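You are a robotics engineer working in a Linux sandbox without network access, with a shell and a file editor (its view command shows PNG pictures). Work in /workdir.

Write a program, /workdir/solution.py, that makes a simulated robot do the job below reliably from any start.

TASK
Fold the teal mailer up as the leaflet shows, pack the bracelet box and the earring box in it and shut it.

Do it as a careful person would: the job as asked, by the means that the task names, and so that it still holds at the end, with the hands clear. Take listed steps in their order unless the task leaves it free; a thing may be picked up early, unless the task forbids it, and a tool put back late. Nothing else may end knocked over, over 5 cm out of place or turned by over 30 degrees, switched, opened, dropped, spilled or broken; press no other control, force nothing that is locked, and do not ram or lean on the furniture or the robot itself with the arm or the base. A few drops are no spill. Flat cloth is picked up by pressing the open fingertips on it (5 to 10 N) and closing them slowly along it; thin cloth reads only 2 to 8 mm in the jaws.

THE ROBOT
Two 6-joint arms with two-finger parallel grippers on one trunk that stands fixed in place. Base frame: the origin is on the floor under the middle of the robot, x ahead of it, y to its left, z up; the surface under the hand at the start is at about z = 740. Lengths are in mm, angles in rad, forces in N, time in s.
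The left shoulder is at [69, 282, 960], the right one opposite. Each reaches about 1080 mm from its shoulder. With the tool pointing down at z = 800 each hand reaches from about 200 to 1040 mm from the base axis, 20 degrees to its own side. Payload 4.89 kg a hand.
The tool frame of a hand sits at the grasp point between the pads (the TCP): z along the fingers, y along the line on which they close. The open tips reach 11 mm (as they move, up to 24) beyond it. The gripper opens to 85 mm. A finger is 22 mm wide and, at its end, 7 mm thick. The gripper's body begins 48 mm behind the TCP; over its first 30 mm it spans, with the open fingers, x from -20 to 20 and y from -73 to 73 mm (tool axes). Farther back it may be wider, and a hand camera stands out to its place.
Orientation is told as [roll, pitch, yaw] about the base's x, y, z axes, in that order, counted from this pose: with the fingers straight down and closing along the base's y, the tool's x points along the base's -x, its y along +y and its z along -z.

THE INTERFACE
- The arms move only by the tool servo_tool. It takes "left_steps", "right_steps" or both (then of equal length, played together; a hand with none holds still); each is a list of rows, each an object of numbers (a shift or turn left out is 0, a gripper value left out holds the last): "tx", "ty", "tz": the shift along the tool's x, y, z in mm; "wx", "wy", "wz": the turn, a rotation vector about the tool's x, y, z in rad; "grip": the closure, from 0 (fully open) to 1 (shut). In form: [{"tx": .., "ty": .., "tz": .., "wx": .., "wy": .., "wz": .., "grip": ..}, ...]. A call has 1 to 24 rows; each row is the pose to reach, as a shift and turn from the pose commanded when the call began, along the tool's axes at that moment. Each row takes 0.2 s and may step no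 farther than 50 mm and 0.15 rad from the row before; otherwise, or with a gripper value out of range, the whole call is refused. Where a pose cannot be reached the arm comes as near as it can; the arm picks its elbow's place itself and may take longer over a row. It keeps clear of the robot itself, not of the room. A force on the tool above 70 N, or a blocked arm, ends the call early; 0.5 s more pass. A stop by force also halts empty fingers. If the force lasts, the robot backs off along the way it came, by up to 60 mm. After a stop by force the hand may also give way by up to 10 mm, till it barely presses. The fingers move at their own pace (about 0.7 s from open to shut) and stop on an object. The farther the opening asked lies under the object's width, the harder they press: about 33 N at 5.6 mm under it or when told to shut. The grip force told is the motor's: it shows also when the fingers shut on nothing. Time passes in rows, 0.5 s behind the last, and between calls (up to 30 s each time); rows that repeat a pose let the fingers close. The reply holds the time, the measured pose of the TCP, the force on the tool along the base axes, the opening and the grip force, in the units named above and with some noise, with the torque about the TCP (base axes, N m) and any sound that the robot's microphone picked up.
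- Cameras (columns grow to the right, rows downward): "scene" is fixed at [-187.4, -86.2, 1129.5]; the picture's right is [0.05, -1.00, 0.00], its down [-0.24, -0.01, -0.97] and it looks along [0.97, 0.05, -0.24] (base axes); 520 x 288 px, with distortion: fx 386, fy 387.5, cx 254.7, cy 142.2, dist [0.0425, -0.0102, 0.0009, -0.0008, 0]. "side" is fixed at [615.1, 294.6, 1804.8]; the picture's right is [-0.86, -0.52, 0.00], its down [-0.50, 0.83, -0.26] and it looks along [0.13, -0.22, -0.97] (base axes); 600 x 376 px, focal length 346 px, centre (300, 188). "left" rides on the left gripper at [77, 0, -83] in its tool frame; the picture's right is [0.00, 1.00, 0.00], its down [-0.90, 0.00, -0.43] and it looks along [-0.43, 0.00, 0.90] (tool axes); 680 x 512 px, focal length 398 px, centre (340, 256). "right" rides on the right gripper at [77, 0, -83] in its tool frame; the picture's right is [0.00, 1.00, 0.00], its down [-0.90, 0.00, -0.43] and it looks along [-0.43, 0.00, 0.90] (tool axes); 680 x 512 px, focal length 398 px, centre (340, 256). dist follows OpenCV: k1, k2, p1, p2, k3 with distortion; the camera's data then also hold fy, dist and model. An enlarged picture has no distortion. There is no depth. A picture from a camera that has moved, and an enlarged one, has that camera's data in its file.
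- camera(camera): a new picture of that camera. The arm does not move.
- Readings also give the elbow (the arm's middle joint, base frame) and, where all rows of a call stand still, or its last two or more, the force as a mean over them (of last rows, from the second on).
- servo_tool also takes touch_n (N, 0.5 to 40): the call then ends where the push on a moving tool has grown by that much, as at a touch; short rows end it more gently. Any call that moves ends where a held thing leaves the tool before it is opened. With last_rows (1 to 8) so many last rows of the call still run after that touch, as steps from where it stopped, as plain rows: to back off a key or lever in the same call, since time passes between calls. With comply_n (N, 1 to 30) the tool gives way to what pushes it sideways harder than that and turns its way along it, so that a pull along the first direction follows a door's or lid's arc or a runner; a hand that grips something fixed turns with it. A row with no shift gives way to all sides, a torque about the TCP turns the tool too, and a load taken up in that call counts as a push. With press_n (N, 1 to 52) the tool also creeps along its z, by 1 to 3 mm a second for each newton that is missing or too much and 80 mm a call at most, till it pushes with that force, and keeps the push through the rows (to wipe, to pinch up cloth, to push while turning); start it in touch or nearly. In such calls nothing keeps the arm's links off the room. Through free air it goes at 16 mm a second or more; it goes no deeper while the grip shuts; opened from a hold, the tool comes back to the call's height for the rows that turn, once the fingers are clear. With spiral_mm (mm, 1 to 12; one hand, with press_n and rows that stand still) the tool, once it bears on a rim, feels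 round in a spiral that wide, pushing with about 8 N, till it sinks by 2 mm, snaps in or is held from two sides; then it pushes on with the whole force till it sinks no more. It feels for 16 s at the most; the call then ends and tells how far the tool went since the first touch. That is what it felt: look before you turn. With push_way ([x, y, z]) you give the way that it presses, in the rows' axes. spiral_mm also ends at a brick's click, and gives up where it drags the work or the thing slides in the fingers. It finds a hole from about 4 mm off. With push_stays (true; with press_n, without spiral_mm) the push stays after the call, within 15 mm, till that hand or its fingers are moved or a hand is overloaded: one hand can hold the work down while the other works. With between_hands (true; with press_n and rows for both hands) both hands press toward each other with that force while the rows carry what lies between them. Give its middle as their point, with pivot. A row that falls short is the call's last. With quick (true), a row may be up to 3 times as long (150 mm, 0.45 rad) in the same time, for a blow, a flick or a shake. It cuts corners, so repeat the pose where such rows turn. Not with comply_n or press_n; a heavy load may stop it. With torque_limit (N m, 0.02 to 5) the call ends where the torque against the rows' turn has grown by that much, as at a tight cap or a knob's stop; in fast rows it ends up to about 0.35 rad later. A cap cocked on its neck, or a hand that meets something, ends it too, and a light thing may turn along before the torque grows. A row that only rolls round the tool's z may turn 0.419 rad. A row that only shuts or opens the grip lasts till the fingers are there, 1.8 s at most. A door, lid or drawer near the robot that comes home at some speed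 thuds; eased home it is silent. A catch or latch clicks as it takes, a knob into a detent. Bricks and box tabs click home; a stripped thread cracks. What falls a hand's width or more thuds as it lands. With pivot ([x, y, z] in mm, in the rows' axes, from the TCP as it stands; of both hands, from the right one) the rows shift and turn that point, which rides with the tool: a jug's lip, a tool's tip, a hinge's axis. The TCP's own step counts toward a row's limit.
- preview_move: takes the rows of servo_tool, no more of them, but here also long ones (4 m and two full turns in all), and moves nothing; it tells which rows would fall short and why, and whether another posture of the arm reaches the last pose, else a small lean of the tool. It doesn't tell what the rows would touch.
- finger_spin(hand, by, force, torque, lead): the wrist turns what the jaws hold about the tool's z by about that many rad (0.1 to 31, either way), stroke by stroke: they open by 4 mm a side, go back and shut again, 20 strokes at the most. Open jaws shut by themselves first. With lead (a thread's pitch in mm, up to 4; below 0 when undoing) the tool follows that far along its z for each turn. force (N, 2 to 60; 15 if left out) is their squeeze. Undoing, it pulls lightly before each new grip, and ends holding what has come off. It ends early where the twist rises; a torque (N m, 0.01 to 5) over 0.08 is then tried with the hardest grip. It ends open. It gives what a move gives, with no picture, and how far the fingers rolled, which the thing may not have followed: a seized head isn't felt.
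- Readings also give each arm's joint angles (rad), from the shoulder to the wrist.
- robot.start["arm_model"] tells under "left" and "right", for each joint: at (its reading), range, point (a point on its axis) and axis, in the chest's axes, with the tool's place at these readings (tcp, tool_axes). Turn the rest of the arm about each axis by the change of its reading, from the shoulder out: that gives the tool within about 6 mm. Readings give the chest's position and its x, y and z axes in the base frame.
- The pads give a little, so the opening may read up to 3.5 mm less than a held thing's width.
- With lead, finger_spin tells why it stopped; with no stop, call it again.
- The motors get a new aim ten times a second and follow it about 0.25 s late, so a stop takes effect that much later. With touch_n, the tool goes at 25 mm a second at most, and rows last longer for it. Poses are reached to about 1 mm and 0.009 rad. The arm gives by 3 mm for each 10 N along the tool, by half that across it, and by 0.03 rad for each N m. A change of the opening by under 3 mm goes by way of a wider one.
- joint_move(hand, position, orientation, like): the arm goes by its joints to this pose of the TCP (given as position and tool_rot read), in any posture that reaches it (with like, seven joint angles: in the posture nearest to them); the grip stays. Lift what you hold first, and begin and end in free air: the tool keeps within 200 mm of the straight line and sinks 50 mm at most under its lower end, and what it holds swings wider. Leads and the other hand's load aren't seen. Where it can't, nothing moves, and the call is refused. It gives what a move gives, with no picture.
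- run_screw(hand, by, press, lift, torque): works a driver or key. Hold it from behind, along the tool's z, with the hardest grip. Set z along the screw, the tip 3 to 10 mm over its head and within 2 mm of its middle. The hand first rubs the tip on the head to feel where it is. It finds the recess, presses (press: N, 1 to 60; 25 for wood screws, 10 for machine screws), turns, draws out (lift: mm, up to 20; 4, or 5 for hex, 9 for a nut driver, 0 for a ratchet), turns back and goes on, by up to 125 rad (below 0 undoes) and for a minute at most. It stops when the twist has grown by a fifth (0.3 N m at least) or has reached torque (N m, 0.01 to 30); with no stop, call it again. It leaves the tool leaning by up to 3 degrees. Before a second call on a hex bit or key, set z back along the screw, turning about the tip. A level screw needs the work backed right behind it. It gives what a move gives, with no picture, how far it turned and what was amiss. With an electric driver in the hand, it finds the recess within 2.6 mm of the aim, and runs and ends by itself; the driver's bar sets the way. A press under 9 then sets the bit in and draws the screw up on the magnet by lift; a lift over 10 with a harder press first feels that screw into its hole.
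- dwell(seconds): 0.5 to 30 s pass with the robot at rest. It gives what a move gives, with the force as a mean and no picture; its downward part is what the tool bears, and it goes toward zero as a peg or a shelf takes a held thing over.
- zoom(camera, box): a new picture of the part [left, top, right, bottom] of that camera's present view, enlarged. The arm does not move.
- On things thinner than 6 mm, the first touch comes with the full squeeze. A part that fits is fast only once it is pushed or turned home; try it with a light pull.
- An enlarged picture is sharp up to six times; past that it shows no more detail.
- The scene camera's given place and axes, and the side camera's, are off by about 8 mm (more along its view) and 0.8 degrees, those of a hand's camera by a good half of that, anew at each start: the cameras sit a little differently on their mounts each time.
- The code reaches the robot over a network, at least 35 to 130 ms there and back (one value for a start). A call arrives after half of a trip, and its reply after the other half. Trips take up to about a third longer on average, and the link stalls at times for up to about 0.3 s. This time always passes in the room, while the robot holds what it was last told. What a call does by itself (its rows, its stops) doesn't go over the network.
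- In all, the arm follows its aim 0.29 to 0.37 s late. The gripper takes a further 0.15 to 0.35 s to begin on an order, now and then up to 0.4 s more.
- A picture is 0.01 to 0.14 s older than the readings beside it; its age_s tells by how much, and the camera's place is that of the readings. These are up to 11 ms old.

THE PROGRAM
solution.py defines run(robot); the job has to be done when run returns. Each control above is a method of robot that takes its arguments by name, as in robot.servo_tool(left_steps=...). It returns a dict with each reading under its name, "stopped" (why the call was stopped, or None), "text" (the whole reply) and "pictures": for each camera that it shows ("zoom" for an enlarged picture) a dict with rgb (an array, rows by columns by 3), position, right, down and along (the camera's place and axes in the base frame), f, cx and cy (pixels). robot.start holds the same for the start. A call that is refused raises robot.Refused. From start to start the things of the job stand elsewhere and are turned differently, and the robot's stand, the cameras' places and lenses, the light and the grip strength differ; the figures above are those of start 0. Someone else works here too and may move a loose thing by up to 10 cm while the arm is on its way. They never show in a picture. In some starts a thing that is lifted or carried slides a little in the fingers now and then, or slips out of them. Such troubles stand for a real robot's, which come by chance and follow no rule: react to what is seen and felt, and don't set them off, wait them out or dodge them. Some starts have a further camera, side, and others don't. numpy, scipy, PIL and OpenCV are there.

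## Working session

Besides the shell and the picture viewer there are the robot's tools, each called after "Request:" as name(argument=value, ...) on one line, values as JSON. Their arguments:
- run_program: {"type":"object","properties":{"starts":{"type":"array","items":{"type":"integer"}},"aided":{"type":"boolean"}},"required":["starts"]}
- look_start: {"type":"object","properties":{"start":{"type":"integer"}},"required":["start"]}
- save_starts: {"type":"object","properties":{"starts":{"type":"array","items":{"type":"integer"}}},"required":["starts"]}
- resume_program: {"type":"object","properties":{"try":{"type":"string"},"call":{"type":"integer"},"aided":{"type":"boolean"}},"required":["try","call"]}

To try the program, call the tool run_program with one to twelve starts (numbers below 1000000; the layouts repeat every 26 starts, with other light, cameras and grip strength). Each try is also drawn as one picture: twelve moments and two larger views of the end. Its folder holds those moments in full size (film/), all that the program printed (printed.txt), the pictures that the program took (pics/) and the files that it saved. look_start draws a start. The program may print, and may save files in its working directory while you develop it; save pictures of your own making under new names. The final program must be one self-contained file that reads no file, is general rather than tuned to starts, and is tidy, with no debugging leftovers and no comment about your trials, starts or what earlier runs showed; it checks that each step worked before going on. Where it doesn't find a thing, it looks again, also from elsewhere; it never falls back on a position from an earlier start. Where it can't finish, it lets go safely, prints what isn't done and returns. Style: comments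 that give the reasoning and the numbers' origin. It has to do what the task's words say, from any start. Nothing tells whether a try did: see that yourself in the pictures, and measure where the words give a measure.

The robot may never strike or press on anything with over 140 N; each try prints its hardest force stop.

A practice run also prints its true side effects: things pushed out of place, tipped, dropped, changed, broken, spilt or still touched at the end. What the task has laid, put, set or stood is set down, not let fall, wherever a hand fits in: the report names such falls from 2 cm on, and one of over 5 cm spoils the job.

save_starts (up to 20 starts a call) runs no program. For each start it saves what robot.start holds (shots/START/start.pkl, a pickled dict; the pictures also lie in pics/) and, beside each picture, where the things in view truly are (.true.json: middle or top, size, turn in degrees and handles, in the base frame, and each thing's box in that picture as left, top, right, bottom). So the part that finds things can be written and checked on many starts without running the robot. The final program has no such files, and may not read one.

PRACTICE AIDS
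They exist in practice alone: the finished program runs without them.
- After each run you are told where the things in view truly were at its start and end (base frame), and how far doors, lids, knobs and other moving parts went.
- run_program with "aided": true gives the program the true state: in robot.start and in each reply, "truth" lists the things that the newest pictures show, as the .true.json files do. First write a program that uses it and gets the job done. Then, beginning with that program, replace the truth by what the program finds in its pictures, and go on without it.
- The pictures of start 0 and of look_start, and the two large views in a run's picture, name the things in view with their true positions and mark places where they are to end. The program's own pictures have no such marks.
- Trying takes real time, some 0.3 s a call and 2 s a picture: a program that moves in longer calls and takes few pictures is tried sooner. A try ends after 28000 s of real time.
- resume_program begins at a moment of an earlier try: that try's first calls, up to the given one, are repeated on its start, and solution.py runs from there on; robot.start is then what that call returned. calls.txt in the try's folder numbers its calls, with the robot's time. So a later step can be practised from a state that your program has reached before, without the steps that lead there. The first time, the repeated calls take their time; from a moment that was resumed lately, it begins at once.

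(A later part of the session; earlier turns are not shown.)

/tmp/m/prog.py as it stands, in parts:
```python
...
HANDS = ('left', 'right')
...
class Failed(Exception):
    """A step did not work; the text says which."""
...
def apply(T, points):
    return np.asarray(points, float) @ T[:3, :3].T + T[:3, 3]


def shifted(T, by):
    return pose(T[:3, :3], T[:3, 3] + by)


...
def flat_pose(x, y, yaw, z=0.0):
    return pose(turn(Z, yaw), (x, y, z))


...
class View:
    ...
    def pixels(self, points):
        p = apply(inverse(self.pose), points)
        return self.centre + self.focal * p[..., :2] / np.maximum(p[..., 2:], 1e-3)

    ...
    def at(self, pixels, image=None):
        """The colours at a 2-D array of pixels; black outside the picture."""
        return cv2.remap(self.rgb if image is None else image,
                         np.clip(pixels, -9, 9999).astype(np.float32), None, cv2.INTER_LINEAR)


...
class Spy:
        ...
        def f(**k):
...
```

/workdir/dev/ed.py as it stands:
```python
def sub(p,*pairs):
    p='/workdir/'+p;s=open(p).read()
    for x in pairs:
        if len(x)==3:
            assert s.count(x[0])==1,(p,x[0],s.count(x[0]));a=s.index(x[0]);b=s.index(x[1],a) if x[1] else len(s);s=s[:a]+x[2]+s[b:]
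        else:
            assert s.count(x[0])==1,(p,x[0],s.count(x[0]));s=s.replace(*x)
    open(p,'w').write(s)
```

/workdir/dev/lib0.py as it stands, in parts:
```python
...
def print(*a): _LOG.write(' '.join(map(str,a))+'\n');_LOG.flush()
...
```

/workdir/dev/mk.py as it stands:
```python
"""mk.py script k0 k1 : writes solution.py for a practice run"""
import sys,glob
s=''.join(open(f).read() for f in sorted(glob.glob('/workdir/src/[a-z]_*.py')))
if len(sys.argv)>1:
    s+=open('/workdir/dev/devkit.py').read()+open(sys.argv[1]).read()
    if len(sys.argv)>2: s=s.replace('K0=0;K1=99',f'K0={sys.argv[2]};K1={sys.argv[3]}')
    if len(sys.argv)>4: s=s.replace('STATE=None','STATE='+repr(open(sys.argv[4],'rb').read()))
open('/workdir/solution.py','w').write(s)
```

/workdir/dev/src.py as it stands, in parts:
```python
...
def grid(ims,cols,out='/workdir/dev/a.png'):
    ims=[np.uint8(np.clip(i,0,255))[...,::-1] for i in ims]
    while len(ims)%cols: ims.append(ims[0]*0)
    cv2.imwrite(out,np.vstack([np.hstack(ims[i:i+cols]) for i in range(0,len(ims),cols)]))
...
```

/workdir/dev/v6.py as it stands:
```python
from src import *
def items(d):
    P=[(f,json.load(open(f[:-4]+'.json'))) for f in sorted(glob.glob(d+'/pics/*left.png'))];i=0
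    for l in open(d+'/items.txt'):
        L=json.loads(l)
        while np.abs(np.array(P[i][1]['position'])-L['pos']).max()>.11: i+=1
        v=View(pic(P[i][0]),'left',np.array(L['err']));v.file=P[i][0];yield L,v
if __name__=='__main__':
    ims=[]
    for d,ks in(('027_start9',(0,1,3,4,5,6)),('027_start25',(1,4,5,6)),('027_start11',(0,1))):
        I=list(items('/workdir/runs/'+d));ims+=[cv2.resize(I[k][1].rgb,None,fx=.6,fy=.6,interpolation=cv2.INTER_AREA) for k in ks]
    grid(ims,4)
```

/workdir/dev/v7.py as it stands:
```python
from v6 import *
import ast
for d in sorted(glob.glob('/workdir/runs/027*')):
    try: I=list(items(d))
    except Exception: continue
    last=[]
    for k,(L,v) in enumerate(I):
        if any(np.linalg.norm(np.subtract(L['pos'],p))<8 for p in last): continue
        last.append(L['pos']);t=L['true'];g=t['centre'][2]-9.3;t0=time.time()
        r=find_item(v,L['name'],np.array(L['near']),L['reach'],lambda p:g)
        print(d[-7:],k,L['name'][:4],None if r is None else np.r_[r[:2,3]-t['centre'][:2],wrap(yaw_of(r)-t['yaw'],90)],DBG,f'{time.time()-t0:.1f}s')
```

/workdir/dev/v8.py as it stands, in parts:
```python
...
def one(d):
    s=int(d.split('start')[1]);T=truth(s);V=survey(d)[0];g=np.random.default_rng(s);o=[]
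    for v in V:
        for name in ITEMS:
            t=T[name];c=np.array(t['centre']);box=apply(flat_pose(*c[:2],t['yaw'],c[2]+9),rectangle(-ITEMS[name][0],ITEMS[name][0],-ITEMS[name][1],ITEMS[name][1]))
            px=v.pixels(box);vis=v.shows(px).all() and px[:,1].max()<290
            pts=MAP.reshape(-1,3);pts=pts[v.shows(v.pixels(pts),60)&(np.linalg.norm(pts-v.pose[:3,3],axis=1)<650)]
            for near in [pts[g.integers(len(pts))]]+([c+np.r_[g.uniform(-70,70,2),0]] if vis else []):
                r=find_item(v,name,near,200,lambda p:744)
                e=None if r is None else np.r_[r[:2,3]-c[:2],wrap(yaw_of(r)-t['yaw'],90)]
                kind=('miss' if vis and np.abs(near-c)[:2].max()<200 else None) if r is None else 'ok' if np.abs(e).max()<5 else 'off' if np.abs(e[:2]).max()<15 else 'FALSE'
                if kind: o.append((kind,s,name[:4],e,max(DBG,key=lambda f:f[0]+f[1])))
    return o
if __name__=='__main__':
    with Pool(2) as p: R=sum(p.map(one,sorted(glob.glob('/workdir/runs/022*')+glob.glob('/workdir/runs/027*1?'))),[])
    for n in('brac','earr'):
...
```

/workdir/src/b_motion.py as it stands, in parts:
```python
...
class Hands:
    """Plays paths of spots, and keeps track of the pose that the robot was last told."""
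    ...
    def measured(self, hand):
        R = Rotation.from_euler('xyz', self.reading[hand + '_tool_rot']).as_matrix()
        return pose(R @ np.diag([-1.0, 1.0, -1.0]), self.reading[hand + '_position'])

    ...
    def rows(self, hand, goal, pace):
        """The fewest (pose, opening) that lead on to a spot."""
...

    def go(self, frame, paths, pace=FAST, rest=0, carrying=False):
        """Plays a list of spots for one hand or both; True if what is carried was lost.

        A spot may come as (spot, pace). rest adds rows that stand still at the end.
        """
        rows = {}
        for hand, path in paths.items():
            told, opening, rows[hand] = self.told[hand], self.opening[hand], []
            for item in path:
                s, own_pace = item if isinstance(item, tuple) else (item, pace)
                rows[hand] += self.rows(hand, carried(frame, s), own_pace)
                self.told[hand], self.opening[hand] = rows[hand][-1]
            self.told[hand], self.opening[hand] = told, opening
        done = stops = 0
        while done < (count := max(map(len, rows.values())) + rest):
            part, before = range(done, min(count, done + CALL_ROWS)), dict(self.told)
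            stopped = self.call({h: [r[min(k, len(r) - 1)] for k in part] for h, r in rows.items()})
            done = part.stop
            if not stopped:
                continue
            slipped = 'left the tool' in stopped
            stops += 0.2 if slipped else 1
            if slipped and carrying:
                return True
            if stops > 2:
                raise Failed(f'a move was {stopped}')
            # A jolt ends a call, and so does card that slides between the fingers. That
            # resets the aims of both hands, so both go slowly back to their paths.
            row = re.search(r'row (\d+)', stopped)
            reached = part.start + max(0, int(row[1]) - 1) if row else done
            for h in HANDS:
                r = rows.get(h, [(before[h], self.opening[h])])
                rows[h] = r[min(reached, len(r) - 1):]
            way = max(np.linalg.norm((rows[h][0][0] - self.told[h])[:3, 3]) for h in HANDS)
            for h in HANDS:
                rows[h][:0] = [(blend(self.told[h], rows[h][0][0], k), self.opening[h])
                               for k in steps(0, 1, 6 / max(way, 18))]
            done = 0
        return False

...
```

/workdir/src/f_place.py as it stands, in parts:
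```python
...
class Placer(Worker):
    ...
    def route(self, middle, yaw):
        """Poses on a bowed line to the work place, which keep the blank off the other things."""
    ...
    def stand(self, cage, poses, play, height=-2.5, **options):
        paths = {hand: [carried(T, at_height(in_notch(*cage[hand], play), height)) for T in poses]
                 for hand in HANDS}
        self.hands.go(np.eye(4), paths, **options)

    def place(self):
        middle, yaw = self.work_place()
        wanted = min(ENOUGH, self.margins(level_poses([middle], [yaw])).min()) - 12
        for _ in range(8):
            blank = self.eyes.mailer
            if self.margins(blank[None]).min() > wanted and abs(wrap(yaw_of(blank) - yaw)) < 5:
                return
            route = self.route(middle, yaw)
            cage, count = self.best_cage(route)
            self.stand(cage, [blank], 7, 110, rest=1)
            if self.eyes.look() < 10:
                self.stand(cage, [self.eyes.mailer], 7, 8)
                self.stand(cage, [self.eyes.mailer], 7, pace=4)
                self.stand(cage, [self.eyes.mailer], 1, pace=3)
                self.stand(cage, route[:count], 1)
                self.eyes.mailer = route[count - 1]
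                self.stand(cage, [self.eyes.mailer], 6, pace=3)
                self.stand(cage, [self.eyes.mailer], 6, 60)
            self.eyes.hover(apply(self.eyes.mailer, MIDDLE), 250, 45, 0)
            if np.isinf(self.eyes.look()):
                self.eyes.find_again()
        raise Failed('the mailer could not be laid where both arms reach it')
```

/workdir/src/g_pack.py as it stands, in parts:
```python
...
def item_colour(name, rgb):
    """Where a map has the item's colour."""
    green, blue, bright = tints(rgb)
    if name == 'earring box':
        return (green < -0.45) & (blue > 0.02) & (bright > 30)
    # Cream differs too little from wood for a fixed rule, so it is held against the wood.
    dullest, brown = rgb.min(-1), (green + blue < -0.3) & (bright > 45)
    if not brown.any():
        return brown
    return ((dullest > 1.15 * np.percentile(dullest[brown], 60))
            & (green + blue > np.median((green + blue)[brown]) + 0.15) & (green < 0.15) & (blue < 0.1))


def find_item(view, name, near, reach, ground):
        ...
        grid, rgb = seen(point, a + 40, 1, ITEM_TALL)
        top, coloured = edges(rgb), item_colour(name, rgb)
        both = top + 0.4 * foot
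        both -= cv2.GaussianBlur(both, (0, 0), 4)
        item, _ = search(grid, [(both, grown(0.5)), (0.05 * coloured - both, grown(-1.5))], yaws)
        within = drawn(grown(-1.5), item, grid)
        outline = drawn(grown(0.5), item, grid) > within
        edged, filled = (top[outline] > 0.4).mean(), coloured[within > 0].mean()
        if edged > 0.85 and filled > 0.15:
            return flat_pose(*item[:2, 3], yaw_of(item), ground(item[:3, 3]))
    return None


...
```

Request:
run_program(starts=[2,11,14,25], aided=true)

```text
start 2: the program ran to its end; ended at 451 s after 221 calls; force stops 0; side effects: none; picture: runs/028_start2/film.png
truly, at the start (base frame, mm): teal mailer middle [526.0, 384.0, 741.0], turned -137.0 degrees; bracelet box middle [536.0, 639.0, 753.0], turned -4.0 degrees; teal mailer inside top [529.0, 381.0, 743.0], turned -137.0 degrees; earring box middle [426.0, 647.0, 753.0], turned -94.0 degrees; teal mailer right lid wing middle [571.0, 173.0, 741.0], turned to 0.0 degrees (shut 90.0, open 0.0); wooden order tray middle [496.0, 642.0, 744.0], turned -94.0 degrees; teal mailer right back ear middle [498.0, 234.0, 741.0], turned to 0.0 degrees (shut 90.0, open 0.0); teal mailer tuck flap middle [711.0, 184.0, 741.0], turned to -0.0 degrees (shut 90.0, open 0.0); teal mailer lid middle [651.0, 249.0, 741.0], turned to 0.0 degrees (shut 90.0, open 0.0); purple cloth middle [727.0, -174.0, 740.0], its own corners [[599.0, -43.0, 741.0], [594.0, -292.0, 741.0], [847.0, -299.0, 741.0], [851.0, -50.0, 742.0]], 100% lying open; teal mailer right inner wall middle [380.0, 249.0, 741.0], turned to 0.0 degrees (shut 90.0, open 0.0); teal mailer right wall top middle [405.0, 273.0, 741.0], turned to 0.0 degrees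 (shut 90.0, open 0.0); teal mailer back wall middle [589.0, 316.0, 741.0], turned to -0.0 degrees (shut 90.0, open 0.0); teal mailer right outer wall middle [431.0, 296.0, 741.0], turned to 0.0 degrees (shut 90.0, open 0.0); teal mailer left front ear middle [554.0, 535.0, 741.0], turned to -0.0 degrees (shut 90.0, open 0.0); teal mailer front wall middle [463.0, 452.0, 741.0], turned to 0.0 degrees (shut 90.0, open 0.0)
truly, at the end (base frame, mm): teal mailer middle [409.0, 258.0, 741.0], turned -96.0 degrees; bracelet box middle [442.0, 254.0, 752.0], turned 84.0 degrees; teal mailer inside top [413.0, 258.0, 743.0], turned -96.0 degrees; earring box middle [393.0, 258.0, 752.0], turned -97.0 degrees; teal mailer right wall top middle [399.0, 163.0, 804.0], turned to 93.3 degrees (shut 90.0, open 0.0); teal mailer left wall top middle [420.0, 353.0, 804.0], turned to 93.3 degrees (shut 90.0, open 0.0); teal mailer right front ear middle [363.0, 167.0, 774.0], turned to 89.5 degrees (shut 90.0, open 0.0); teal mailer left front ear middle [384.0, 356.0, 774.0], turned to 89.5 degrees (shut 90.0, open 0.0); teal mailer right lid wing middle [404.0, 174.0, 779.0], turned to 98.3 degrees (shut 90.0, open 0.0); teal mailer right outer wall middle [399.0, 160.0, 773.0], turned to 89.5 degrees (shut 90.0, open 0.0); teal mailer left lid wing middle [423.0, 341.0, 779.0], turned to 98.1 degrees (shut 90.0, open 0.0); teal mailer left outer wall middle [420.0, 356.0, 773.0], turned to 89.5 degrees (shut 90.0, open 0.0); teal mailer right inner wall middle [399.0, 167.0, 773.0], turned to 86.0 degrees (shut 90.0, open 0.0); teal mailer left inner wall middle [419.0, 349.0, 773.0], turned to 86.0 degrees (shut 90.0, open 0.0); teal mailer right back ear middle [434.0, 160.0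, 773.0], turned to 89.5 degrees (shut 90.0, open 0.0); teal mailer left back ear middle [455.0, 349.0, 773.0], turned to 89.5 degrees (shut 90.0, open 0.0)
truly, parts that move: teal mailer right lid wing turns from 90 (shut) to 0 (open) degrees: 0 at the start, 0 to 172 on the way, 98.3 at the end; teal mailer right back ear turns from 90 (shut) to 0 (open) degrees: 0 at the start, -48.1 to 156.9 on the way, 89.5 at the end; teal mailer tuck flap turns from 90 (shut) to 0 (open) degrees: -0 at the start, -49.9 to 107.3 on the way, 84.5 at the end; teal mailer lid turns from 90 (shut) to 0 (open) degrees: 0 at the start, -39.8 to 94.7 on the way, 94.6 at the end; teal mailer right inner wall turns from 90 (shut) to 0 (open) degrees: 0 at the start, -0.1 to 105.6 on the way, 86 at the end; teal mailer right wall top turns from 90 (shut) to 0 (open) degrees: 0 at the start, -0.1 to 98.2 on the way, 93.3 at the end; teal mailer back wall turns from 90 (shut) to 0 (open) degrees: -0 at the start, -0.1 to 153.6 on the way, 86.8 at the end; teal mailer right outer wall turns from 90 (shut) to 0 (open) degrees: 0 at the start, -0.1 to 90.4 on the way, 89.5 at the end

start 11: the program ran to its end; ended at 438 s after 199 calls; force stops 0; side effects: mailer right side is still touched; mailer right roll is still touched; picture: runs/028_start11/film.png
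truly, at the start (base frame, mm): teal mailer middle [645.0, -206.0, 741.0], turned -88.0 degrees; bracelet box middle [1041.0, -106.0, 753.0], turned -57.0 degrees; teal mailer inside top [649.0, -205.0, 743.0], turned -88.0 degrees; earring box middle [981.0, -14.0, 753.0], turned -147.0 degrees; teal mailer left inner wall middle [639.0, -7.0, 741.0], turned to 0.0 degrees (shut 90.0, open 0.0); teal mailer left wall top middle [640.0, -41.0, 741.0], turned to 0.0 degrees (shut 90.0, open 0.0); teal mailer right front ear middle [557.0, -331.0, 741.0], turned to -0.0 degrees (shut 90.0, open 0.0); teal mailer left front ear middle [550.0, -86.0, 741.0], turned to -0.0 degrees (shut 90.0, open 0.0); teal mailer left outer wall middle [641.0, -76.0, 741.0], turned to 0.0 degrees (shut 90.0, open 0.0); teal mailer right outer wall middle [649.0, -335.0, 741.0], turned to 0.0 degrees (shut 90.0, open 0.0); teal mailer right wall top middle [650.0, -370.0, 741.0], turned to 0.0 degrees (shut 90.0, open 0.0); teal mailer right inner wall middle [652.0, -405.0, 741.0], turned to 0.0 degrees (shut 90.0, open 0.0); teal mailer front wall middle [553.0, -208.0, 741.0], turned to 0.0 degrees (shut 90.0, open 0.0); teal mailer left back ear middle [733.0, -80.0, 741.0], turned to 0.0 degrees (shut 90.0, open 0.0); teal mailer right back ear middle [741.0, -325.0, 741.0], turned to 0.0 degrees (shut 90.0, open 0.0); teal mailer back wall middle [738.0, -203.0, 741.0], turned to -0.0 degrees (shut 90.0, open 0.0)
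truly, at the end (base frame, mm): teal mailer middle [623.0, -200.0, 742.0], turned -88.0 degrees; bracelet box middle [655.0, -200.0, 753.0], turned -88.0 degrees; teal mailer inside top [627.0, -200.0, 743.0], turned -88.0 degrees; earring box middle [981.0, -14.0, 753.0], turned -147.0 degrees; teal mailer right wall top middle [625.0, -294.0, 805.0], turned to 81.5 degrees (shut 90.0, open 0.0); teal mailer right outer wall middle [625.0, -298.0, 773.0], turned to 90.4 degrees (shut 90.0, open 0.0); teal mailer right inner wall middle [625.0, -291.0, 774.0], turned to 97.8 degrees (shut 90.0, open 0.0); teal mailer right front ear middle [589.0, -296.0, 773.0], turned to 90.0 degrees (shut 90.0, open 0.0); teal mailer right back ear middle [660.0, -294.0, 772.0], turned to 90.0 degrees (shut 90.0, open 0.0); teal mailer right lid wing middle [699.0, -308.0, 864.0], turned to 0.1 degrees (shut 90.0, open 0.0); teal mailer front wall middle [559.0, -202.0, 773.0], turned to 86.8 degrees (shut 90.0, open 0.0); wooden order tray middle [1019.0, -73.0, 744.0], turned -147.0 degrees; teal mailer back wall middle [685.0, -198.0, 773.0], turned to 89.2 degrees (shut 90.0, open 0.0); teal mailer lid middle [696.0, -198.0, 864.0], turned to -10.1 degrees (shut 90.0, open 0.0); teal mailer tuck flap middle [714.0, -198.0, 950.0], turned to -1.6 degrees (shut 90.0, open 0.0); teal mailer left wall top middle [620.0, -105.0, 806.0], turned to 80.5 degrees (shut 90.0, open 0.0)
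truly, parts that move: teal mailer left inner wall turns from 90 (shut) to 0 (open) degrees: 0 at the start, 0 to 108.7 on the way, 98.7 at the end; teal mailer left wall top turns from 90 (shut) to 0 (open) degrees: 0 at the start, 0 to 98.2 on the way, 80.5 at the end; teal mailer right front ear turns from 90 (shut) to 0 (open) degrees: -0 at the start, -34.2 to 159.2 on the way, 90 at the end; teal mailer left front ear turns from 90 (shut) to 0 (open) degrees: -0 at the start, -34.2 to 159.2 on the way, 89.5 at the end; teal mailer left outer wall turns from 90 (shut) to 0 (open) degrees: 0 at the start, -0.2 to 90.1 on the way, 89.6 at the end; teal mailer right outer wall turns from 90 (shut) to 0 (open) degrees: 0 at the start, -0.1 to 90.4 on the way, 90.4 at the end; teal mailer right wall top turns from 90 (shut) to 0 (open) degrees: 0 at the start, -0.5 to 98.1 on the way, 81.5 at the end; teal mailer right inner wall turns from 90 (shut) to 0 (open) degrees: 0 at the start, 0 to 109.3 on the way, 97.8 at the end

start 14: the program ran to its end; ended at 32 s after 20 calls; force stops 3, the hardest at 70 N; side effects: mailer left side is still touched; picture: runs/028_start14/film.png
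truly, at the start (base frame, mm): teal mailer middle [602.0, -134.0, 741.0], turned 163.0 degrees; bracelet box middle [928.0, 93.0, 753.0], turned -81.0 degrees; teal mailer inside top [601.0, -138.0, 743.0], turned 163.0 degrees; earring box middle [910.0, 201.0, 753.0], turned -171.0 degrees; teal mailer lid middle [547.0, -310.0, 742.0], turned to 0.3 degrees (shut 90.0, open 0.0); teal mailer left lid wing middle [653.0, -344.0, 742.0], turned to -0.0 degrees (shut 90.0, open 0.0); teal mailer tuck flap middle [522.0, -394.0, 742.0], turned to 0.0 degrees (shut 90.0, open 0.0); teal mailer back wall middle [574.0, -223.0, 742.0], turned to 0.0 degrees (shut 90.0, open 0.0); teal mailer left back ear middle [692.0, -258.0, 742.0], turned to -0.0 degrees (shut 90.0, open 0.0); teal mailer right lid wing middle [442.0, -279.0, 742.0], turned to -0.0 degrees (shut 90.0, open 0.0); teal mailer right back ear middle [458.0, -186.0, 742.0], turned to -0.0 degrees (shut 90.0, open 0.0); teal mailer left outer wall middle [726.0, -173.0, 741.0], turned to -0.0 degrees (shut 90.0, open 0.0); teal mailer left wall top middle [760.0, -183.0, 741.0], turned to 0.0 degrees (shut 90.0, open 0.0); teal mailer right front ear middle [512.0, -10.0, 742.0], turned to -0.0 degrees (shut 90.0, open 0.0); teal mailer right outer wall middle [478.0, -96.0, 741.0], turned to -0.0 degrees (shut 90.0, open 0.0); teal mailer left inner wall middle [792.0, -193.0, 741.0], turned to 0.0 degrees (shut 90.0, open 0.0)
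truly, at the end (base frame, mm): teal mailer middle [583.0, -82.0, 741.0], turned -135.0 degrees; bracelet box middle [928.0, 93.0, 753.0], turned -81.0 degrees; teal mailer inside top [586.0, -85.0, 743.0], turned -135.0 degrees; earring box middle [910.0, 201.0, 753.0], turned -171.0 degrees; teal mailer right back ear middle [563.0, -234.0, 742.0], turned to 0.1 degrees (shut 90.0, open 0.0); teal mailer left front ear middle [604.0, 69.0, 742.0], turned to 0.2 degrees (shut 90.0, open 0.0); teal mailer right wall top middle [468.0, -199.0, 742.0], turned to 0.2 degrees (shut 90.0, open 0.0); teal mailer left wall top middle [699.0, 35.0, 742.0], turned to 0.1 degrees (shut 90.0, open 0.0); teal mailer left inner wall middle [723.0, 60.0, 742.0], turned to 0.0 degrees (shut 90.0, open 0.0); teal mailer right outer wall middle [492.0, -175.0, 741.0], turned to 0.0 degrees (shut 90.0, open 0.0); teal mailer right inner wall middle [443.0, -224.0, 742.0], turned to 0.0 degrees (shut 90.0, open 0.0); teal mailer left outer wall middle [675.0, 10.0, 742.0], turned to -0.0 degrees (shut 90.0, open 0.0); teal mailer right lid wing middle [638.0, -291.0, 741.0], turned to 0.0 degrees (shut 90.0, open 0.0); teal mailer back wall middle [650.0, -148.0, 742.0], turned to -0.0 degrees (shut 90.0, open 0.0); teal mailer right front ear middle [432.0, -105.0, 741.0], turned to 0.0 degrees (shut 90.0, open 0.0); teal mailer left back ear middle [735.0, -59.0, 742.0], turned to 0.0 degrees (shut 90.0, open 0.0)
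truly, parts that move: teal mailer lid turns from 90 (shut) to 0 (open) degrees: 0.3 at the start, 0.3 to 0.3 on the way, 0.3 at the end; teal mailer left lid wing turns from 90 (shut) to 0 (open) degrees: -0 at the start, -0 to -0 on the way, -0 at the end; teal mailer tuck flap turns from 90 (shut) to 0 (open) degrees: 0 at the start, 0 to 0 on the way, 0 at the end; teal mailer back wall turns from 90 (shut) to 0 (open) degrees: 0 at the start, 0 to 0 on the way, -0 at the end; teal mailer left back ear turns from 90 (shut) to 0 (open) degrees: -0 at the start, -0 to -0 on the way, 0 at the end; teal mailer right lid wing turns from 90 (shut) to 0 (open) degrees: -0 at the start, -0 to -0 on the way, 0 at the end; teal mailer right back ear turns from 90 (shut) to 0 (open) degrees: -0 at the start, -0 to 0.1 on the way, 0.1 at the end; teal mailer left outer wall turns from 90 (shut) to 0 (open) degrees: -0 at the start, -0 to -0 on the way, -0 at the end

start 25: the program ran to its end; ended at 485 s after 249 calls; force stops 0; side effects: none; picture: runs/028_start25/film.png
truly, at the start (base frame, mm): teal mailer middle [739.0, -59.0, 741.0], turned 116.0 degrees; bracelet box middle [974.0, 284.0, 753.0], turned 95.0 degrees; teal mailer inside top [735.0, -61.0, 743.0], turned 116.0 degrees; earring box middle [983.0, 175.0, 753.0], turned 5.0 degrees; teal mailer left lid wing middle [620.0, -239.0, 741.0], turned to 0.0 degrees (shut 90.0, open 0.0); teal mailer lid middle [573.0, -139.0, 741.0], turned to 0.0 degrees (shut 90.0, open 0.0); teal mailer left back ear middle [709.0, -209.0, 741.0], turned to 0.0 degrees (shut 90.0, open 0.0); teal mailer tuck flap middle [494.0, -177.0, 741.0], turned to -0.0 degrees (shut 90.0, open 0.0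); teal mailer back wall middle [655.0, -99.0, 741.0], turned to -0.0 degrees (shut 90.0, open 0.0); teal mailer left outer wall middle [795.0, -176.0, 741.0], turned to 0.0 degrees (shut 90.0, open 0.0); teal mailer left wall top middle [810.0, -207.0, 741.0], turned to 0.0 degrees (shut 90.0, open 0.0); teal mailer right lid wing middle [524.0, -40.0, 741.0], turned to 0.0 degrees (shut 90.0, open 0.0); teal mailer left inner wall middle [825.0, -238.0, 741.0], turned to 0.0 degrees (shut 90.0, open 0.0); teal mailer right back ear middle [603.0, 12.0, 741.0], turned to 0.0 degrees (shut 90.0, open 0.0); teal mailer left front ear middle [875.0, -129.0, 741.0], turned to -0.0 degrees (shut 90.0, open 0.0); mailer leaflet middle [961.0, -354.0, 873.0], turned -135.0 degrees
truly, at the end (base frame, mm): teal mailer middle [575.0, -60.0, 741.0], turned -90.0 degrees; bracelet box middle [606.0, -62.0, 752.0], turned 91.0 degrees; teal mailer inside top [579.0, -60.0, 743.0], turned -90.0 degrees; earring box middle [555.0, -61.0, 752.0], turned 1.0 degrees; teal mailer right wall top middle [575.0, -155.0, 804.0], turned to 92.3 degrees (shut 90.0, open 0.0); teal mailer left wall top middle [574.0, 35.0, 804.0], turned to 93.3 degrees (shut 90.0, open 0.0); teal mailer right front ear middle [539.0, -156.0, 774.0], turned to 89.5 degrees (shut 90.0, open 0.0); teal mailer left front ear middle [538.0, 35.0, 774.0], turned to 89.5 degrees (shut 90.0, open 0.0); teal mailer right lid wing middle [580.0, -144.0, 779.0], turned to 97.9 degrees (shut 90.0, open 0.0); teal mailer right outer wall middle [575.0, -159.0, 773.0], turned to 89.5 degrees (shut 90.0, open 0.0); teal mailer right inner wall middle [575.0, -152.0, 773.0], turned to 87.0 degrees (shut 90.0, open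 0.0); teal mailer left lid wing middle [579.0, 24.0, 779.0], turned to 97.8 degrees (shut 90.0, open 0.0); teal mailer left outer wall middle [574.0, 38.0, 773.0], turned to 89.5 degrees (shut 90.0, open 0.0); teal mailer left inner wall middle [574.0, 31.0, 773.0], turned to 86.1 degrees (shut 90.0, open 0.0); teal mailer right back ear middle [611.0, -155.0, 773.0], turned to 89.5 degrees (shut 90.0, open 0.0); teal mailer lid middle [579.0, -60.0, 802.0], turned to 94.9 degrees (shut 90.0, open 0.0)
truly, parts that move: teal mailer left lid wing turns from 90 (shut) to 0 (open) degrees: 0 at the start, 0 to 172 on the way, 97.8 at the end; teal mailer lid turns from 90 (shut) to 0 (open) degrees: 0 at the start, -39.2 to 94.9 on the way, 94.9 at the end; teal mailer left back ear turns from 90 (shut) to 0 (open) degrees: 0 at the start, -58.9 to 158.2 on the way, 90 at the end; teal mailer tuck flap turns from 90 (shut) to 0 (open) degrees: -0 at the start, -51.5 to 106.9 on the way, 84.2 at the end; teal mailer back wall turns from 90 (shut) to 0 (open) degrees: -0 at the start, -0.1 to 156.8 on the way, 87.1 at the end; teal mailer left outer wall turns from 90 (shut) to 0 (open) degrees: 0 at the start, -1.7 to 90.4 on the way, 89.5 at the end; teal mailer left wall top turns from 90 (shut) to 0 (open) degrees: 0 at the start, 0 to 98.1 on the way, 93.3 at the end; teal mailer right lid wing turns from 90 (shut) to 0 (open) degrees: 0 at the start, 0 to 172 on the way, 97.9 at the end
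```

View /workdir/runs/028_start25/film.png

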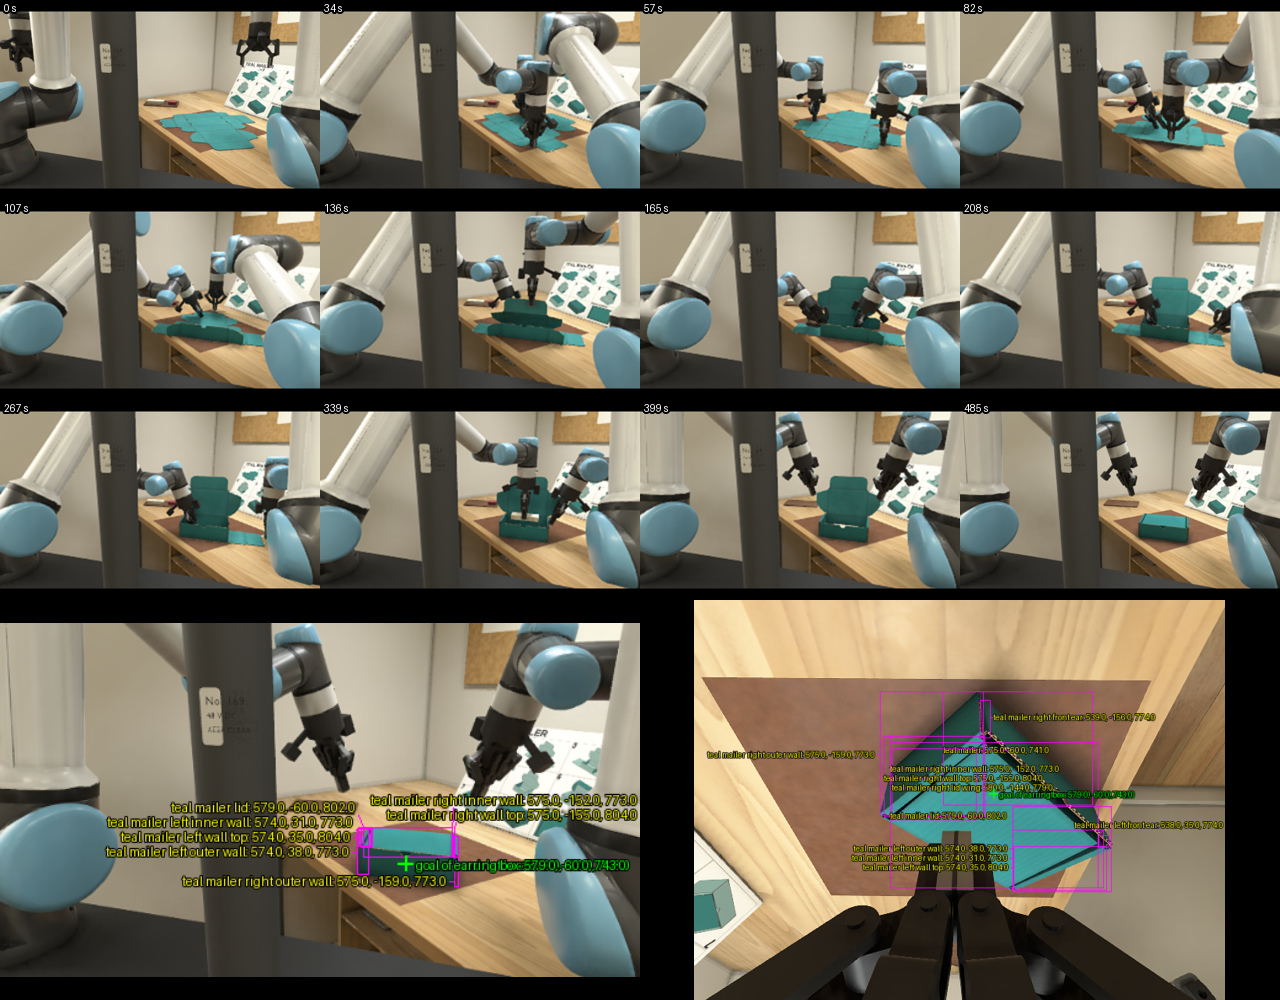

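```bash
cd /workdir/runs; tail -5 028_start14/log.txt | cut -c1-175; echo; sed -n '/stage 9/,$p' 028_start11/log.txt | cut -c1-200 | head -7; echo; sed -n '/stage 13/,$p' 028_start25/log.txt | cut -c1-170; grep -h "leant\|struck\|touch" 028*/log.txt | cut -c1-200
```

```text
[17] stand 26.1s/70 L(-163.8,-75.8,-0.2)F(-2,2,5) R(163.3,68.7,-0.2)F(5,-3,9) | teal(600,-91,742,-164,0) 
[18] stand 27.2s/74 L(-166.0,-69.8,0.1)F(1,-1,3) R(164.2,67.3,-0.2)F(-1,-1,2) | teal(598,-88,742,-160,0)  stopped in row 3 (right hand): the force on the tool passed its limit
[19] stand 29.4s/82 L(-166.3,-69.2,-0.3) R(163.2,69.4,-0.2) | teal(591,-83,741,-150,0)  stopped in row 9 (right hand): the force on the tool passed its limit at 70 N (the read
[20] stand 32.0s/92 L(-166.1,-69.6,0.3) R(162.6,70.6,-0.2) | teal(583,-82,742,-135,0)  stopped in row 11 (right hand): the force on the tool passed its limit at 70 N (the read
EXC Failed('a move was stopped in row 11 (right hand): the force on the tool passed its limit at 70 N (the readings are from after the stop); the commanded pose is now the mea

--- stage 9
[164] travel 343.1s/878 L(-194.6,263.6,169.6)w85.1 r45N | 
   item earr err(0.0,0.0,3.0)
[166] travel 348.4s/893 L(-200.6,346.5,78.8)w69.9 r46N | 
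   item earr None
[168] travel 353.7s/908 L(-230.3,254.7,170.8)w85.2 r45N | 
   item earr err(0.0,0.0,3.0)

--- stage 13
[231] hold 462.2s/1265 L(-102.0,-15.3,62.6)F(-2,-1,28) | Lt=93 LBe=91 
[232] bear 463.2s/1269 L(-102.0,-15.4,62.4)F(-1,1,42) | 
   look 0.96 moved 2.1 err(-1.4,0.8,0.4) LBe=85/91 tuck=55/48 Lt=81/93 Li=98/86 Rt=83/93 Ri=98/87
[234] shut 466.4s/1279 l43N R(2.5,149.8,201.2)w50.2 | 
[235] shut 467.6s/1283 l43N R(3.6,92.9,204.8)w50.2 | tuck=54 lid=-3 
[236] shut 468.8s/1287 l43N R(3.9,43.9,190.3)w50.2 | tuck=64 lid=16 
[237] shut 470.0s/1290 l43N R(4.2,5.8,162.8)w50.2F(1,-0,3) | tuck=79 lid=33 B=87 
[238] shut 471.1s/1294 l44N R(4.1,-12.7,135.0)w50.1F(-1,-3,4) | tuck=94 lid=48 
[239] shut 472.2s/1297 l43N R(3.9,-20.5,111.9)w50.1F(0,-5,3) | tuck=107 lid=60 
[240] shut 473.0s/1300 l44N R(3.7,-27.0,94.3)w50.1F(1,-4,3) | tuck=105 lid=70 
[241] shut 474.1s/1303 l43N R(3.9,-32.7,76.3)w50.1F(-1,-4,1) | tuck=98 lid=80 
[242] shut 475.7s/1308 l44N R(3.5,-31.7,76.4)w62.6 | tuck=93 
[243] shut 476.7s/1310 l43N R(3.9,-34.7,74.1)w62.9F(-0,1,3) | tuck=91 lid=85 
[244] shut 477.8s/1314 l45N R(4.1,-43.7,68.7)w62.9F(1,2,5) | lid=95 tuck=84 
[245] shut 481.6s/1321 l43N R(4.1,-43.9,68.7)w62.9F(1,1,4) | 
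[246] shut 482.6s/1324 l42N R(4.2,-45.9,126.0)w62.5 | 
[247] look 485.2s/1329 L(-126.3,-67.7,181.0) R(122.8,-63.6,180.0) | 
   look 0.83 moved 1.3 err(-0.8,-1.3,0.5) LBe=85/90 lid=89/95 tuck=90/84 Lt=81/93 Li=98/86 Rt=84/92 Ri=98/87 Lw=92/98 Rw=92/98
```

```bash
cd /workdir/dev && python - <<'E'
from v6 import *
I=[x for x in items('/workdir/runs/028_start11') if x[0]['got'] is None];L,v=I[0];t=L['true']
g=np.stack(np.meshgrid(np.linspace(-20,20,4),np.linspace(-20,20,4),[0],indexing='ij'),-1)[:,:,0]
print(v.at(v.pixels(apply(flat_pose(*t['centre'][:2],t['yaw'],763),g))).round().astype(int).tolist())
grid([cv2.resize(v.rgb,None,fx=.6,fy=.6)],1)
E
```

```text
[[[156, 73, 75], [166, 86, 87], [162, 77, 80], [157, 66, 69]], [[178, 113, 110], [200, 142, 137], [183, 116, 113], [167, 85, 86]], [[237, 196, 187], [255, 254, 248], [217, 163, 157], [181, 109, 108]], [[246, 210, 200], [255, 254, 248], [240, 197, 188], [195, 129, 126]]]
```

View /workdir/dev/a.png

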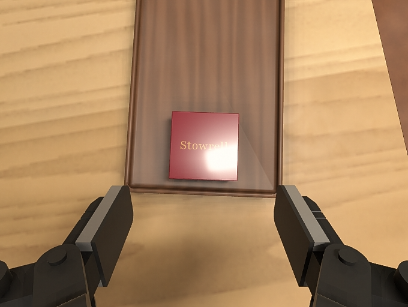

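```bash
cd /workdir/dev && python - <<'E'
from ed import sub
sub('src/g_pack.py',
("return (green < -0.45) & (blue > 0.02) & (bright > 30)","return (green < -0.35) & (0.2 * green < blue) & (blue < -0.7 * green) & (bright > 30)"),
("if edged > 0.85 and filled > 0.15:","if edged > (0.85 if filled > 0.15 else 0.96) and (top[within > 0] > 0.4).mean() < 0.7:"))
sub('src/b_motion.py',
("rest=0, carrying=False):","rest=0, carrying=False, ease=0):"),
("""rest adds rows that stand still at the end.
""","""rest adds rows that stand still at the end.
        A hand that gets a jolt goes on higher by ease.
"""),
("        done = stops = 0\n","        done, stops = 0, []\n"),
("            slipped = 'left the tool' in stopped\n","            # A jolt ends",'''            slipped = 'left the tool' in stopped
            if slipped and carrying:
                return True
            stops.append(np.ravel([self.measured(h)[:3, 3] for h in HANDS]))
            blocked = not slipped and (np.linalg.norm(stops - stops[-1], axis=1) < 6).sum() > 2
            if blocked or len(stops) > 10:
                raise Failed(f'a move was {stopped}')
'''),
("""                rows[h] = r[min(reached, len(r) - 1):]
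""","""                higher = ease / len(stops) ** 2 * (f'{h} hand' in stopped) * Z
                rows[h] = [(shifted(T, higher), opening) for T, opening in r[min(reached, len(r) - 1):]]
"""))
sub('src/f_place.py',("self.stand(cage, route[:count], 1)","self.stand(cage, route[:count], 1, ease=3)"),
("self.stand(cage, [self.eyes.mailer], 6, pace=3)","self.stand(cage, [self.eyes.mailer], 6, 1, pace=3)"))
sub('dev/v7.py',("runs/027*","runs/02[78]*"),(""",DBG,f'{time.time()-t0:.1f}s')""",""") if r is None or np.abs(r[:2,3]-t['centre'][:2]).max()>1.6 else print(end='.')"""))
sub('dev/v8.py',(",max(DBG,key=lambda f:f[0]+f[1])",",[0]"))
E
python v7.py; python v8.py
```

```text
..........start25 6 earr None
.._start9 1 brac [-2.   0.   0.5]
..........start11 6 earr None
._start2 0 brac [-3.   1.  -0.5]
_start2 1 brac [-2.  0.  1.]
........start25 6 earr None
..brac 16 [[0.0], [0.0], [0.0]] [1.4 1.  1.1]
1 false
   FALSE 7 brac [-135.  -699.    41.5] [0]
   off 5 brac [-5.   2.  -5.5] [0]
earr 16 [[0.0], [0.0], [0.0]] [1.  0.9 2.7]
2 false
   FALSE 23 earr [-640. -779.  -29.] [0]
   FALSE 9 earr [-232.  -181.   -29.5] [0]
```

```bash
cd /workdir/dev && python - <<'E'
from ed import sub
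sub('src/g_pack.py',
("if edged > (0.85 if filled > 0.15 else 0.96) and (top[within > 0] > 0.4).mean() < 0.7:","if edged > 0.85 and (filled > 0.15 or np.linalg.norm((item[:3, 3] - near)[:2]) < 6):"))
E
python v7.py; python v8.py; cd ..; python dev/mk.py dev/t1.py 0 99
```

```text
............._start9 1 brac [-2.   0.   0.5]
............_start2 0 brac [-3.   1.  -0.5]
_start2 1 brac [-2.  0.  1.]
...........brac 16 [[0.0], [0.0], [0.0]] [1.4 1.  1.1]
1 false
   FALSE 7 brac [-135.  -699.    41.5] [0]
   off 5 brac [-5.   2.  -5.5] [0]
earr 16 [[0.0], [0.0], [0.0]] [1.  0.9 2.7]
0 false
```

Request:
run_program(starts=[11,14,26,27,29,30,31,32,33,34,36,38], aided=true)

```text
start 11: the program ran to its end; ended at 426 s after 206 calls; force stops 0; side effects: mailer right roll is still touched; picture: runs/029_start11/film.png
truly, at the start (base frame, mm): teal mailer middle [645.0, -206.0, 741.0], turned -88.0 degrees; bracelet box middle [1041.0, -106.0, 753.0], turned -57.0 degrees; teal mailer inside top [649.0, -205.0, 743.0], turned -88.0 degrees; earring box middle [981.0, -14.0, 753.0], turned -147.0 degrees; teal mailer left inner wall middle [639.0, -7.0, 741.0], turned to 0.0 degrees (shut 90.0, open 0.0); teal mailer left wall top middle [640.0, -41.0, 741.0], turned to 0.0 degrees (shut 90.0, open 0.0); teal mailer right front ear middle [557.0, -331.0, 741.0], turned to -0.0 degrees (shut 90.0, open 0.0); teal mailer left front ear middle [550.0, -86.0, 741.0], turned to -0.0 degrees (shut 90.0, open 0.0); teal mailer left outer wall middle [641.0, -76.0, 741.0], turned to 0.0 degrees (shut 90.0, open 0.0); teal mailer right outer wall middle [649.0, -335.0, 741.0], turned to 0.0 degrees (shut 90.0, open 0.0); teal mailer right wall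 top middle [650.0, -370.0, 741.0], turned to 0.0 degrees (shut 90.0, open 0.0); teal mailer right inner wall middle [652.0, -405.0, 741.0], turned to 0.0 degrees (shut 90.0, open 0.0); teal mailer front wall middle [553.0, -208.0, 741.0], turned to 0.0 degrees (shut 90.0, open 0.0); teal mailer left back ear middle [733.0, -80.0, 741.0], turned to 0.0 degrees (shut 90.0, open 0.0); teal mailer right back ear middle [741.0, -325.0, 741.0], turned to 0.0 degrees (shut 90.0, open 0.0); teal mailer back wall middle [738.0, -203.0, 741.0], turned to -0.0 degrees (shut 90.0, open 0.0)
truly, at the end (base frame, mm): teal mailer middle [624.0, -197.0, 741.0], turned -89.0 degrees; bracelet box middle [656.0, -197.0, 752.0], turned -88.0 degrees; teal mailer inside top [628.0, -197.0, 743.0], turned -89.0 degrees; earring box middle [597.0, -76.0, 765.0], turned -179.0 degrees; teal mailer right wall top middle [626.0, -293.0, 805.0], turned to 81.9 degrees (shut 90.0, open 0.0); teal mailer right outer wall middle [626.0, -296.0, 773.0], turned to 89.6 degrees (shut 90.0, open 0.0); teal mailer right inner wall middle [626.0, -289.0, 774.0], turned to 97.4 degrees (shut 90.0, open 0.0); teal mailer right front ear middle [590.0, -293.0, 773.0], turned to 89.5 degrees (shut 90.0, open 0.0); teal mailer right back ear middle [660.0, -292.0, 772.0], turned to 89.6 degrees (shut 90.0, open 0.0); teal mailer right lid wing middle [699.0, -307.0, 864.0], turned to 0.1 degrees (shut 90.0, open 0.0); teal mailer front wall middle [561.0, -198.0, 773.0], turned to 87.1 degrees (shut 90.0, open 0.0); teal mailer back wall middle [686.0, -196.0, 773.0], turned to 90.2 degrees (shut 90.0, open 0.0); teal mailer lid middle [697.0, -196.0, 863.0], turned to -10.9 degrees (shut 90.0, open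 0.0); teal mailer tuck flap middle [714.0, -196.0, 949.0], turned to -1.6 degrees (shut 90.0, open 0.0); teal mailer left wall top middle [623.0, -102.0, 805.0], turned to 80.7 degrees (shut 90.0, open 0.0); teal mailer left inner wall middle [623.0, -106.0, 775.0], turned to 98.6 degrees (shut 90.0, open 0.0)
truly, parts that move: teal mailer left inner wall turns from 90 (shut) to 0 (open) degrees: 0 at the start, 0 to 108.9 on the way, 98.6 at the end; teal mailer left wall top turns from 90 (shut) to 0 (open) degrees: 0 at the start, 0 to 98.1 on the way, 80.7 at the end; teal mailer right front ear turns from 90 (shut) to 0 (open) degrees: -0 at the start, -40.6 to 158.4 on the way, 89.5 at the end; teal mailer left front ear turns from 90 (shut) to 0 (open) degrees: -0 at the start, -40.6 to 158.2 on the way, 89.5 at the end; teal mailer left outer wall turns from 90 (shut) to 0 (open) degrees: 0 at the start, -0.2 to 90 on the way, 89.6 at the end; teal mailer right outer wall turns from 90 (shut) to 0 (open) degrees: 0 at the start, -0.1 to 90.4 on the way, 89.6 at the end; teal mailer right wall top turns from 90 (shut) to 0 (open) degrees: 0 at the start, -0.3 to 98.2 on the way, 81.9 at the end; teal mailer right inner wall turns from 90 (shut) to 0 (open) degrees: 0 at the start, 0 to 108.9 on the way, 97.4 at the end

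start 14: the program ran to its end; ended at 487 s after 250 calls; force stops 1, the hardest at 70 N; side effects: none; picture: runs/029_start14/film.png
truly, at the start (base frame, mm): teal mailer middle [602.0, -134.0, 741.0], turned 163.0 degrees; bracelet box middle [928.0, 93.0, 753.0], turned -81.0 degrees; teal mailer inside top [601.0, -138.0, 743.0], turned 163.0 degrees; earring box middle [910.0, 201.0, 753.0], turned -171.0 degrees; teal mailer lid middle [547.0, -310.0, 742.0], turned to 0.3 degrees (shut 90.0, open 0.0); teal mailer left lid wing middle [653.0, -344.0, 742.0], turned to -0.0 degrees (shut 90.0, open 0.0); teal mailer tuck flap middle [522.0, -394.0, 742.0], turned to 0.0 degrees (shut 90.0, open 0.0); teal mailer back wall middle [574.0, -223.0, 742.0], turned to 0.0 degrees (shut 90.0, open 0.0); teal mailer left back ear middle [692.0, -258.0, 742.0], turned to -0.0 degrees (shut 90.0, open 0.0); teal mailer right lid wing middle [442.0, -279.0, 742.0], turned to -0.0 degrees (shut 90.0, open 0.0); teal mailer right back ear middle [458.0, -186.0, 742.0], turned to -0.0 degrees (shut 90.0, open 0.0); teal mailer left outer wall middle [726.0, -173.0, 741.0], turned to -0.0 degrees (shut 90.0, open 0.0); teal mailer left wall top middle [760.0, -183.0, 741.0], turned to 0.0 degrees (shut 90.0, open 0.0); teal mailer right front ear middle [512.0, -10.0, 742.0], turned to -0.0 degrees (shut 90.0, open 0.0); teal mailer right outer wall middle [478.0, -96.0, 741.0], turned to -0.0 degrees (shut 90.0, open 0.0); teal mailer left inner wall middle [792.0, -193.0, 741.0], turned to 0.0 degrees (shut 90.0, open 0.0)
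truly, at the end (base frame, mm): teal mailer middle [562.0, -73.0, 741.0], turned -92.0 degrees; bracelet box middle [596.0, -77.0, 752.0], turned -93.0 degrees; teal mailer inside top [566.0, -73.0, 743.0], turned -92.0 degrees; earring box middle [545.0, -75.0, 752.0], turned 178.0 degrees; teal mailer right wall top middle [559.0, -168.0, 804.0], turned to 93.0 degrees (shut 90.0, open 0.0); teal mailer left wall top middle [566.0, 22.0, 804.0], turned to 92.8 degrees (shut 90.0, open 0.0); teal mailer right front ear middle [522.0, -167.0, 774.0], turned to 89.5 degrees (shut 90.0, open 0.0); teal mailer left front ear middle [530.0, 24.0, 774.0], turned to 89.5 degrees (shut 90.0, open 0.0); teal mailer right lid wing middle [564.0, -157.0, 779.0], turned to 98.3 degrees (shut 90.0, open 0.0); teal mailer right outer wall middle [558.0, -171.0, 773.0], turned to 89.5 degrees (shut 90.0, open 0.0); teal mailer left outer wall middle [567.0, 26.0, 773.0], turned to 89.5 degrees (shut 90.0, open 0.0); teal mailer left lid wing middle [571.0, 11.0, 779.0], turned to 97.9 degrees (shut 90.0, open 0.0); teal mailer right inner wall middle [559.0, -164.0, 773.0], turned to 86.3 degrees (shut 90.0, open 0.0); teal mailer left inner wall middle [566.0, 18.0, 773.0], turned to 86.5 degrees (shut 90.0, open 0.0); teal mailer left back ear middle [602.0, 21.0, 773.0], turned to 89.5 degrees (shut 90.0, open 0.0); teal mailer right back ear middle [594.0, -169.0, 773.0], turned to 89.5 degrees (shut 90.0, open 0.0)
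truly, parts that move: teal mailer lid turns from 90 (shut) to 0 (open) degrees: 0.3 at the start, -38.4 to 95.5 on the way, 95.5 at the end; teal mailer left lid wing turns from 90 (shut) to 0 (open) degrees: -0 at the start, -1.2 to 172 on the way, 97.9 at the end; teal mailer tuck flap turns from 90 (shut) to 0 (open) degrees: 0 at the start, -50.8 to 103.6 on the way, 83.5 at the end; teal mailer back wall turns from 90 (shut) to 0 (open) degrees: 0 at the start, -0.1 to 151.1 on the way, 86.4 at the end; teal mailer left back ear turns from 90 (shut) to 0 (open) degrees: -0 at the start, -38.3 to 158.4 on the way, 89.5 at the end; teal mailer right lid wing turns from 90 (shut) to 0 (open) degrees: -0 at the start, -0 to 172 on the way, 98.3 at the end; teal mailer right back ear turns from 90 (shut) to 0 (open) degrees: -0 at the start, -38.3 to 158.1 on the way, 89.5 at the end; teal mailer left outer wall turns from 90 (shut) to 0 (open) degrees: -0 at the start, -1.6 to 90.4 on the way, 89.5 at the end

start 26: the program ran to its end; ended at 482 s after 242 calls; force stops 0; side effects: none; picture: runs/029_start26/film.png
truly, at the start (base frame, mm): teal mailer middle [694.0, -24.0, 741.0], turned -176.0 degrees; bracelet box middle [854.0, 300.0, 753.0], turned 111.0 degrees; teal mailer inside top [695.0, -28.0, 743.0], turned -176.0 degrees; earring box middle [894.0, 198.0, 753.0], turned 21.0 degrees; teal mailer right back ear middle [579.0, -124.0, 741.0], turned to 0.0 degrees (shut 90.0, open 0.0); teal mailer right wall top middle [530.0, -35.0, 741.0], turned to 0.0 degrees (shut 90.0, open 0.0); teal mailer right outer wall middle [565.0, -33.0, 741.0], turned to 0.0 degrees (shut 90.0, open 0.0); teal mailer right inner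 wall middle [496.0, -37.0, 741.0], turned to 0.0 degrees (shut 90.0, open 0.0); teal mailer right lid wing middle [597.0, -216.0, 741.0], turned to 0.0 degrees (shut 90.0, open 0.0); teal mailer back wall middle [701.0, -117.0, 741.0], turned to -0.0 degrees (shut 90.0, open 0.0); teal mailer lid middle [707.0, -208.0, 741.0], turned to 0.0 degrees (shut 90.0, open 0.0); teal mailer right front ear middle [566.0, 59.0, 741.0], turned to -0.0 degrees (shut 90.0, open 0.0); teal mailer tuck flap middle [713.0, -296.0, 741.0], turned to -0.0 degrees (shut 90.0, open 0.0); teal mailer front wall middle [688.0, 69.0, 741.0], turned to 0.0 degrees (shut 90.0, open 0.0); teal mailer left back ear middle [823.0, -107.0, 741.0], turned to 0.0 degrees (shut 90.0, open 0.0); wooden order tray middle [869.0, 263.0, 744.0], turned 21.0 degrees
truly, at the end (base frame, mm): teal mailer middle [588.0, -43.0, 741.0], turned -99.0 degrees; bracelet box middle [619.0, -49.0, 752.0], turned 81.0 degrees; teal mailer inside top [592.0, -43.0, 743.0], turned -99.0 degrees; earring box middle [568.0, -40.0, 752.0], turned -8.0 degrees; teal mailer left wall top middle [603.0, 51.0, 804.0], turned to 93.3 degrees (shut 90.0, open 0.0); teal mailer right wall top middle [573.0, -137.0, 804.0], turned to 91.8 degrees (shut 90.0, open 0.0); teal mailer left front ear middle [567.0, 57.0, 774.0], turned to 89.5 degrees (shut 90.0, open 0.0); teal mailer right front ear middle [537.0, -131.0, 774.0], turned to 89.5 degrees (shut 90.0, open 0.0); teal mailer left lid wing middle [602.0, 40.0, 779.0], turned to 98.6 degrees (shut 90.0, open 0.0); teal mailer left outer wall middle [603.0, 55.0, 773.0], turned to 89.6 degrees (shut 90.0, open 0.0); teal mailer right lid wing middle [576.0, -125.0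, 779.0], turned to 98.1 degrees (shut 90.0, open 0.0); teal mailer left inner wall middle [602.0, 48.0, 773.0], turned to 86.1 degrees (shut 90.0, open 0.0); teal mailer right outer wall middle [572.0, -140.0, 773.0], turned to 89.6 degrees (shut 90.0, open 0.0); teal mailer right inner wall middle [574.0, -133.0, 773.0], turned to 87.6 degrees (shut 90.0, open 0.0); teal mailer left back ear middle [636.0, 46.0, 771.0], turned to 89.6 degrees (shut 90.0, open 0.0); teal mailer lid middle [589.0, -43.0, 802.0], turned to 91.5 degrees (shut 90.0, open 0.0)
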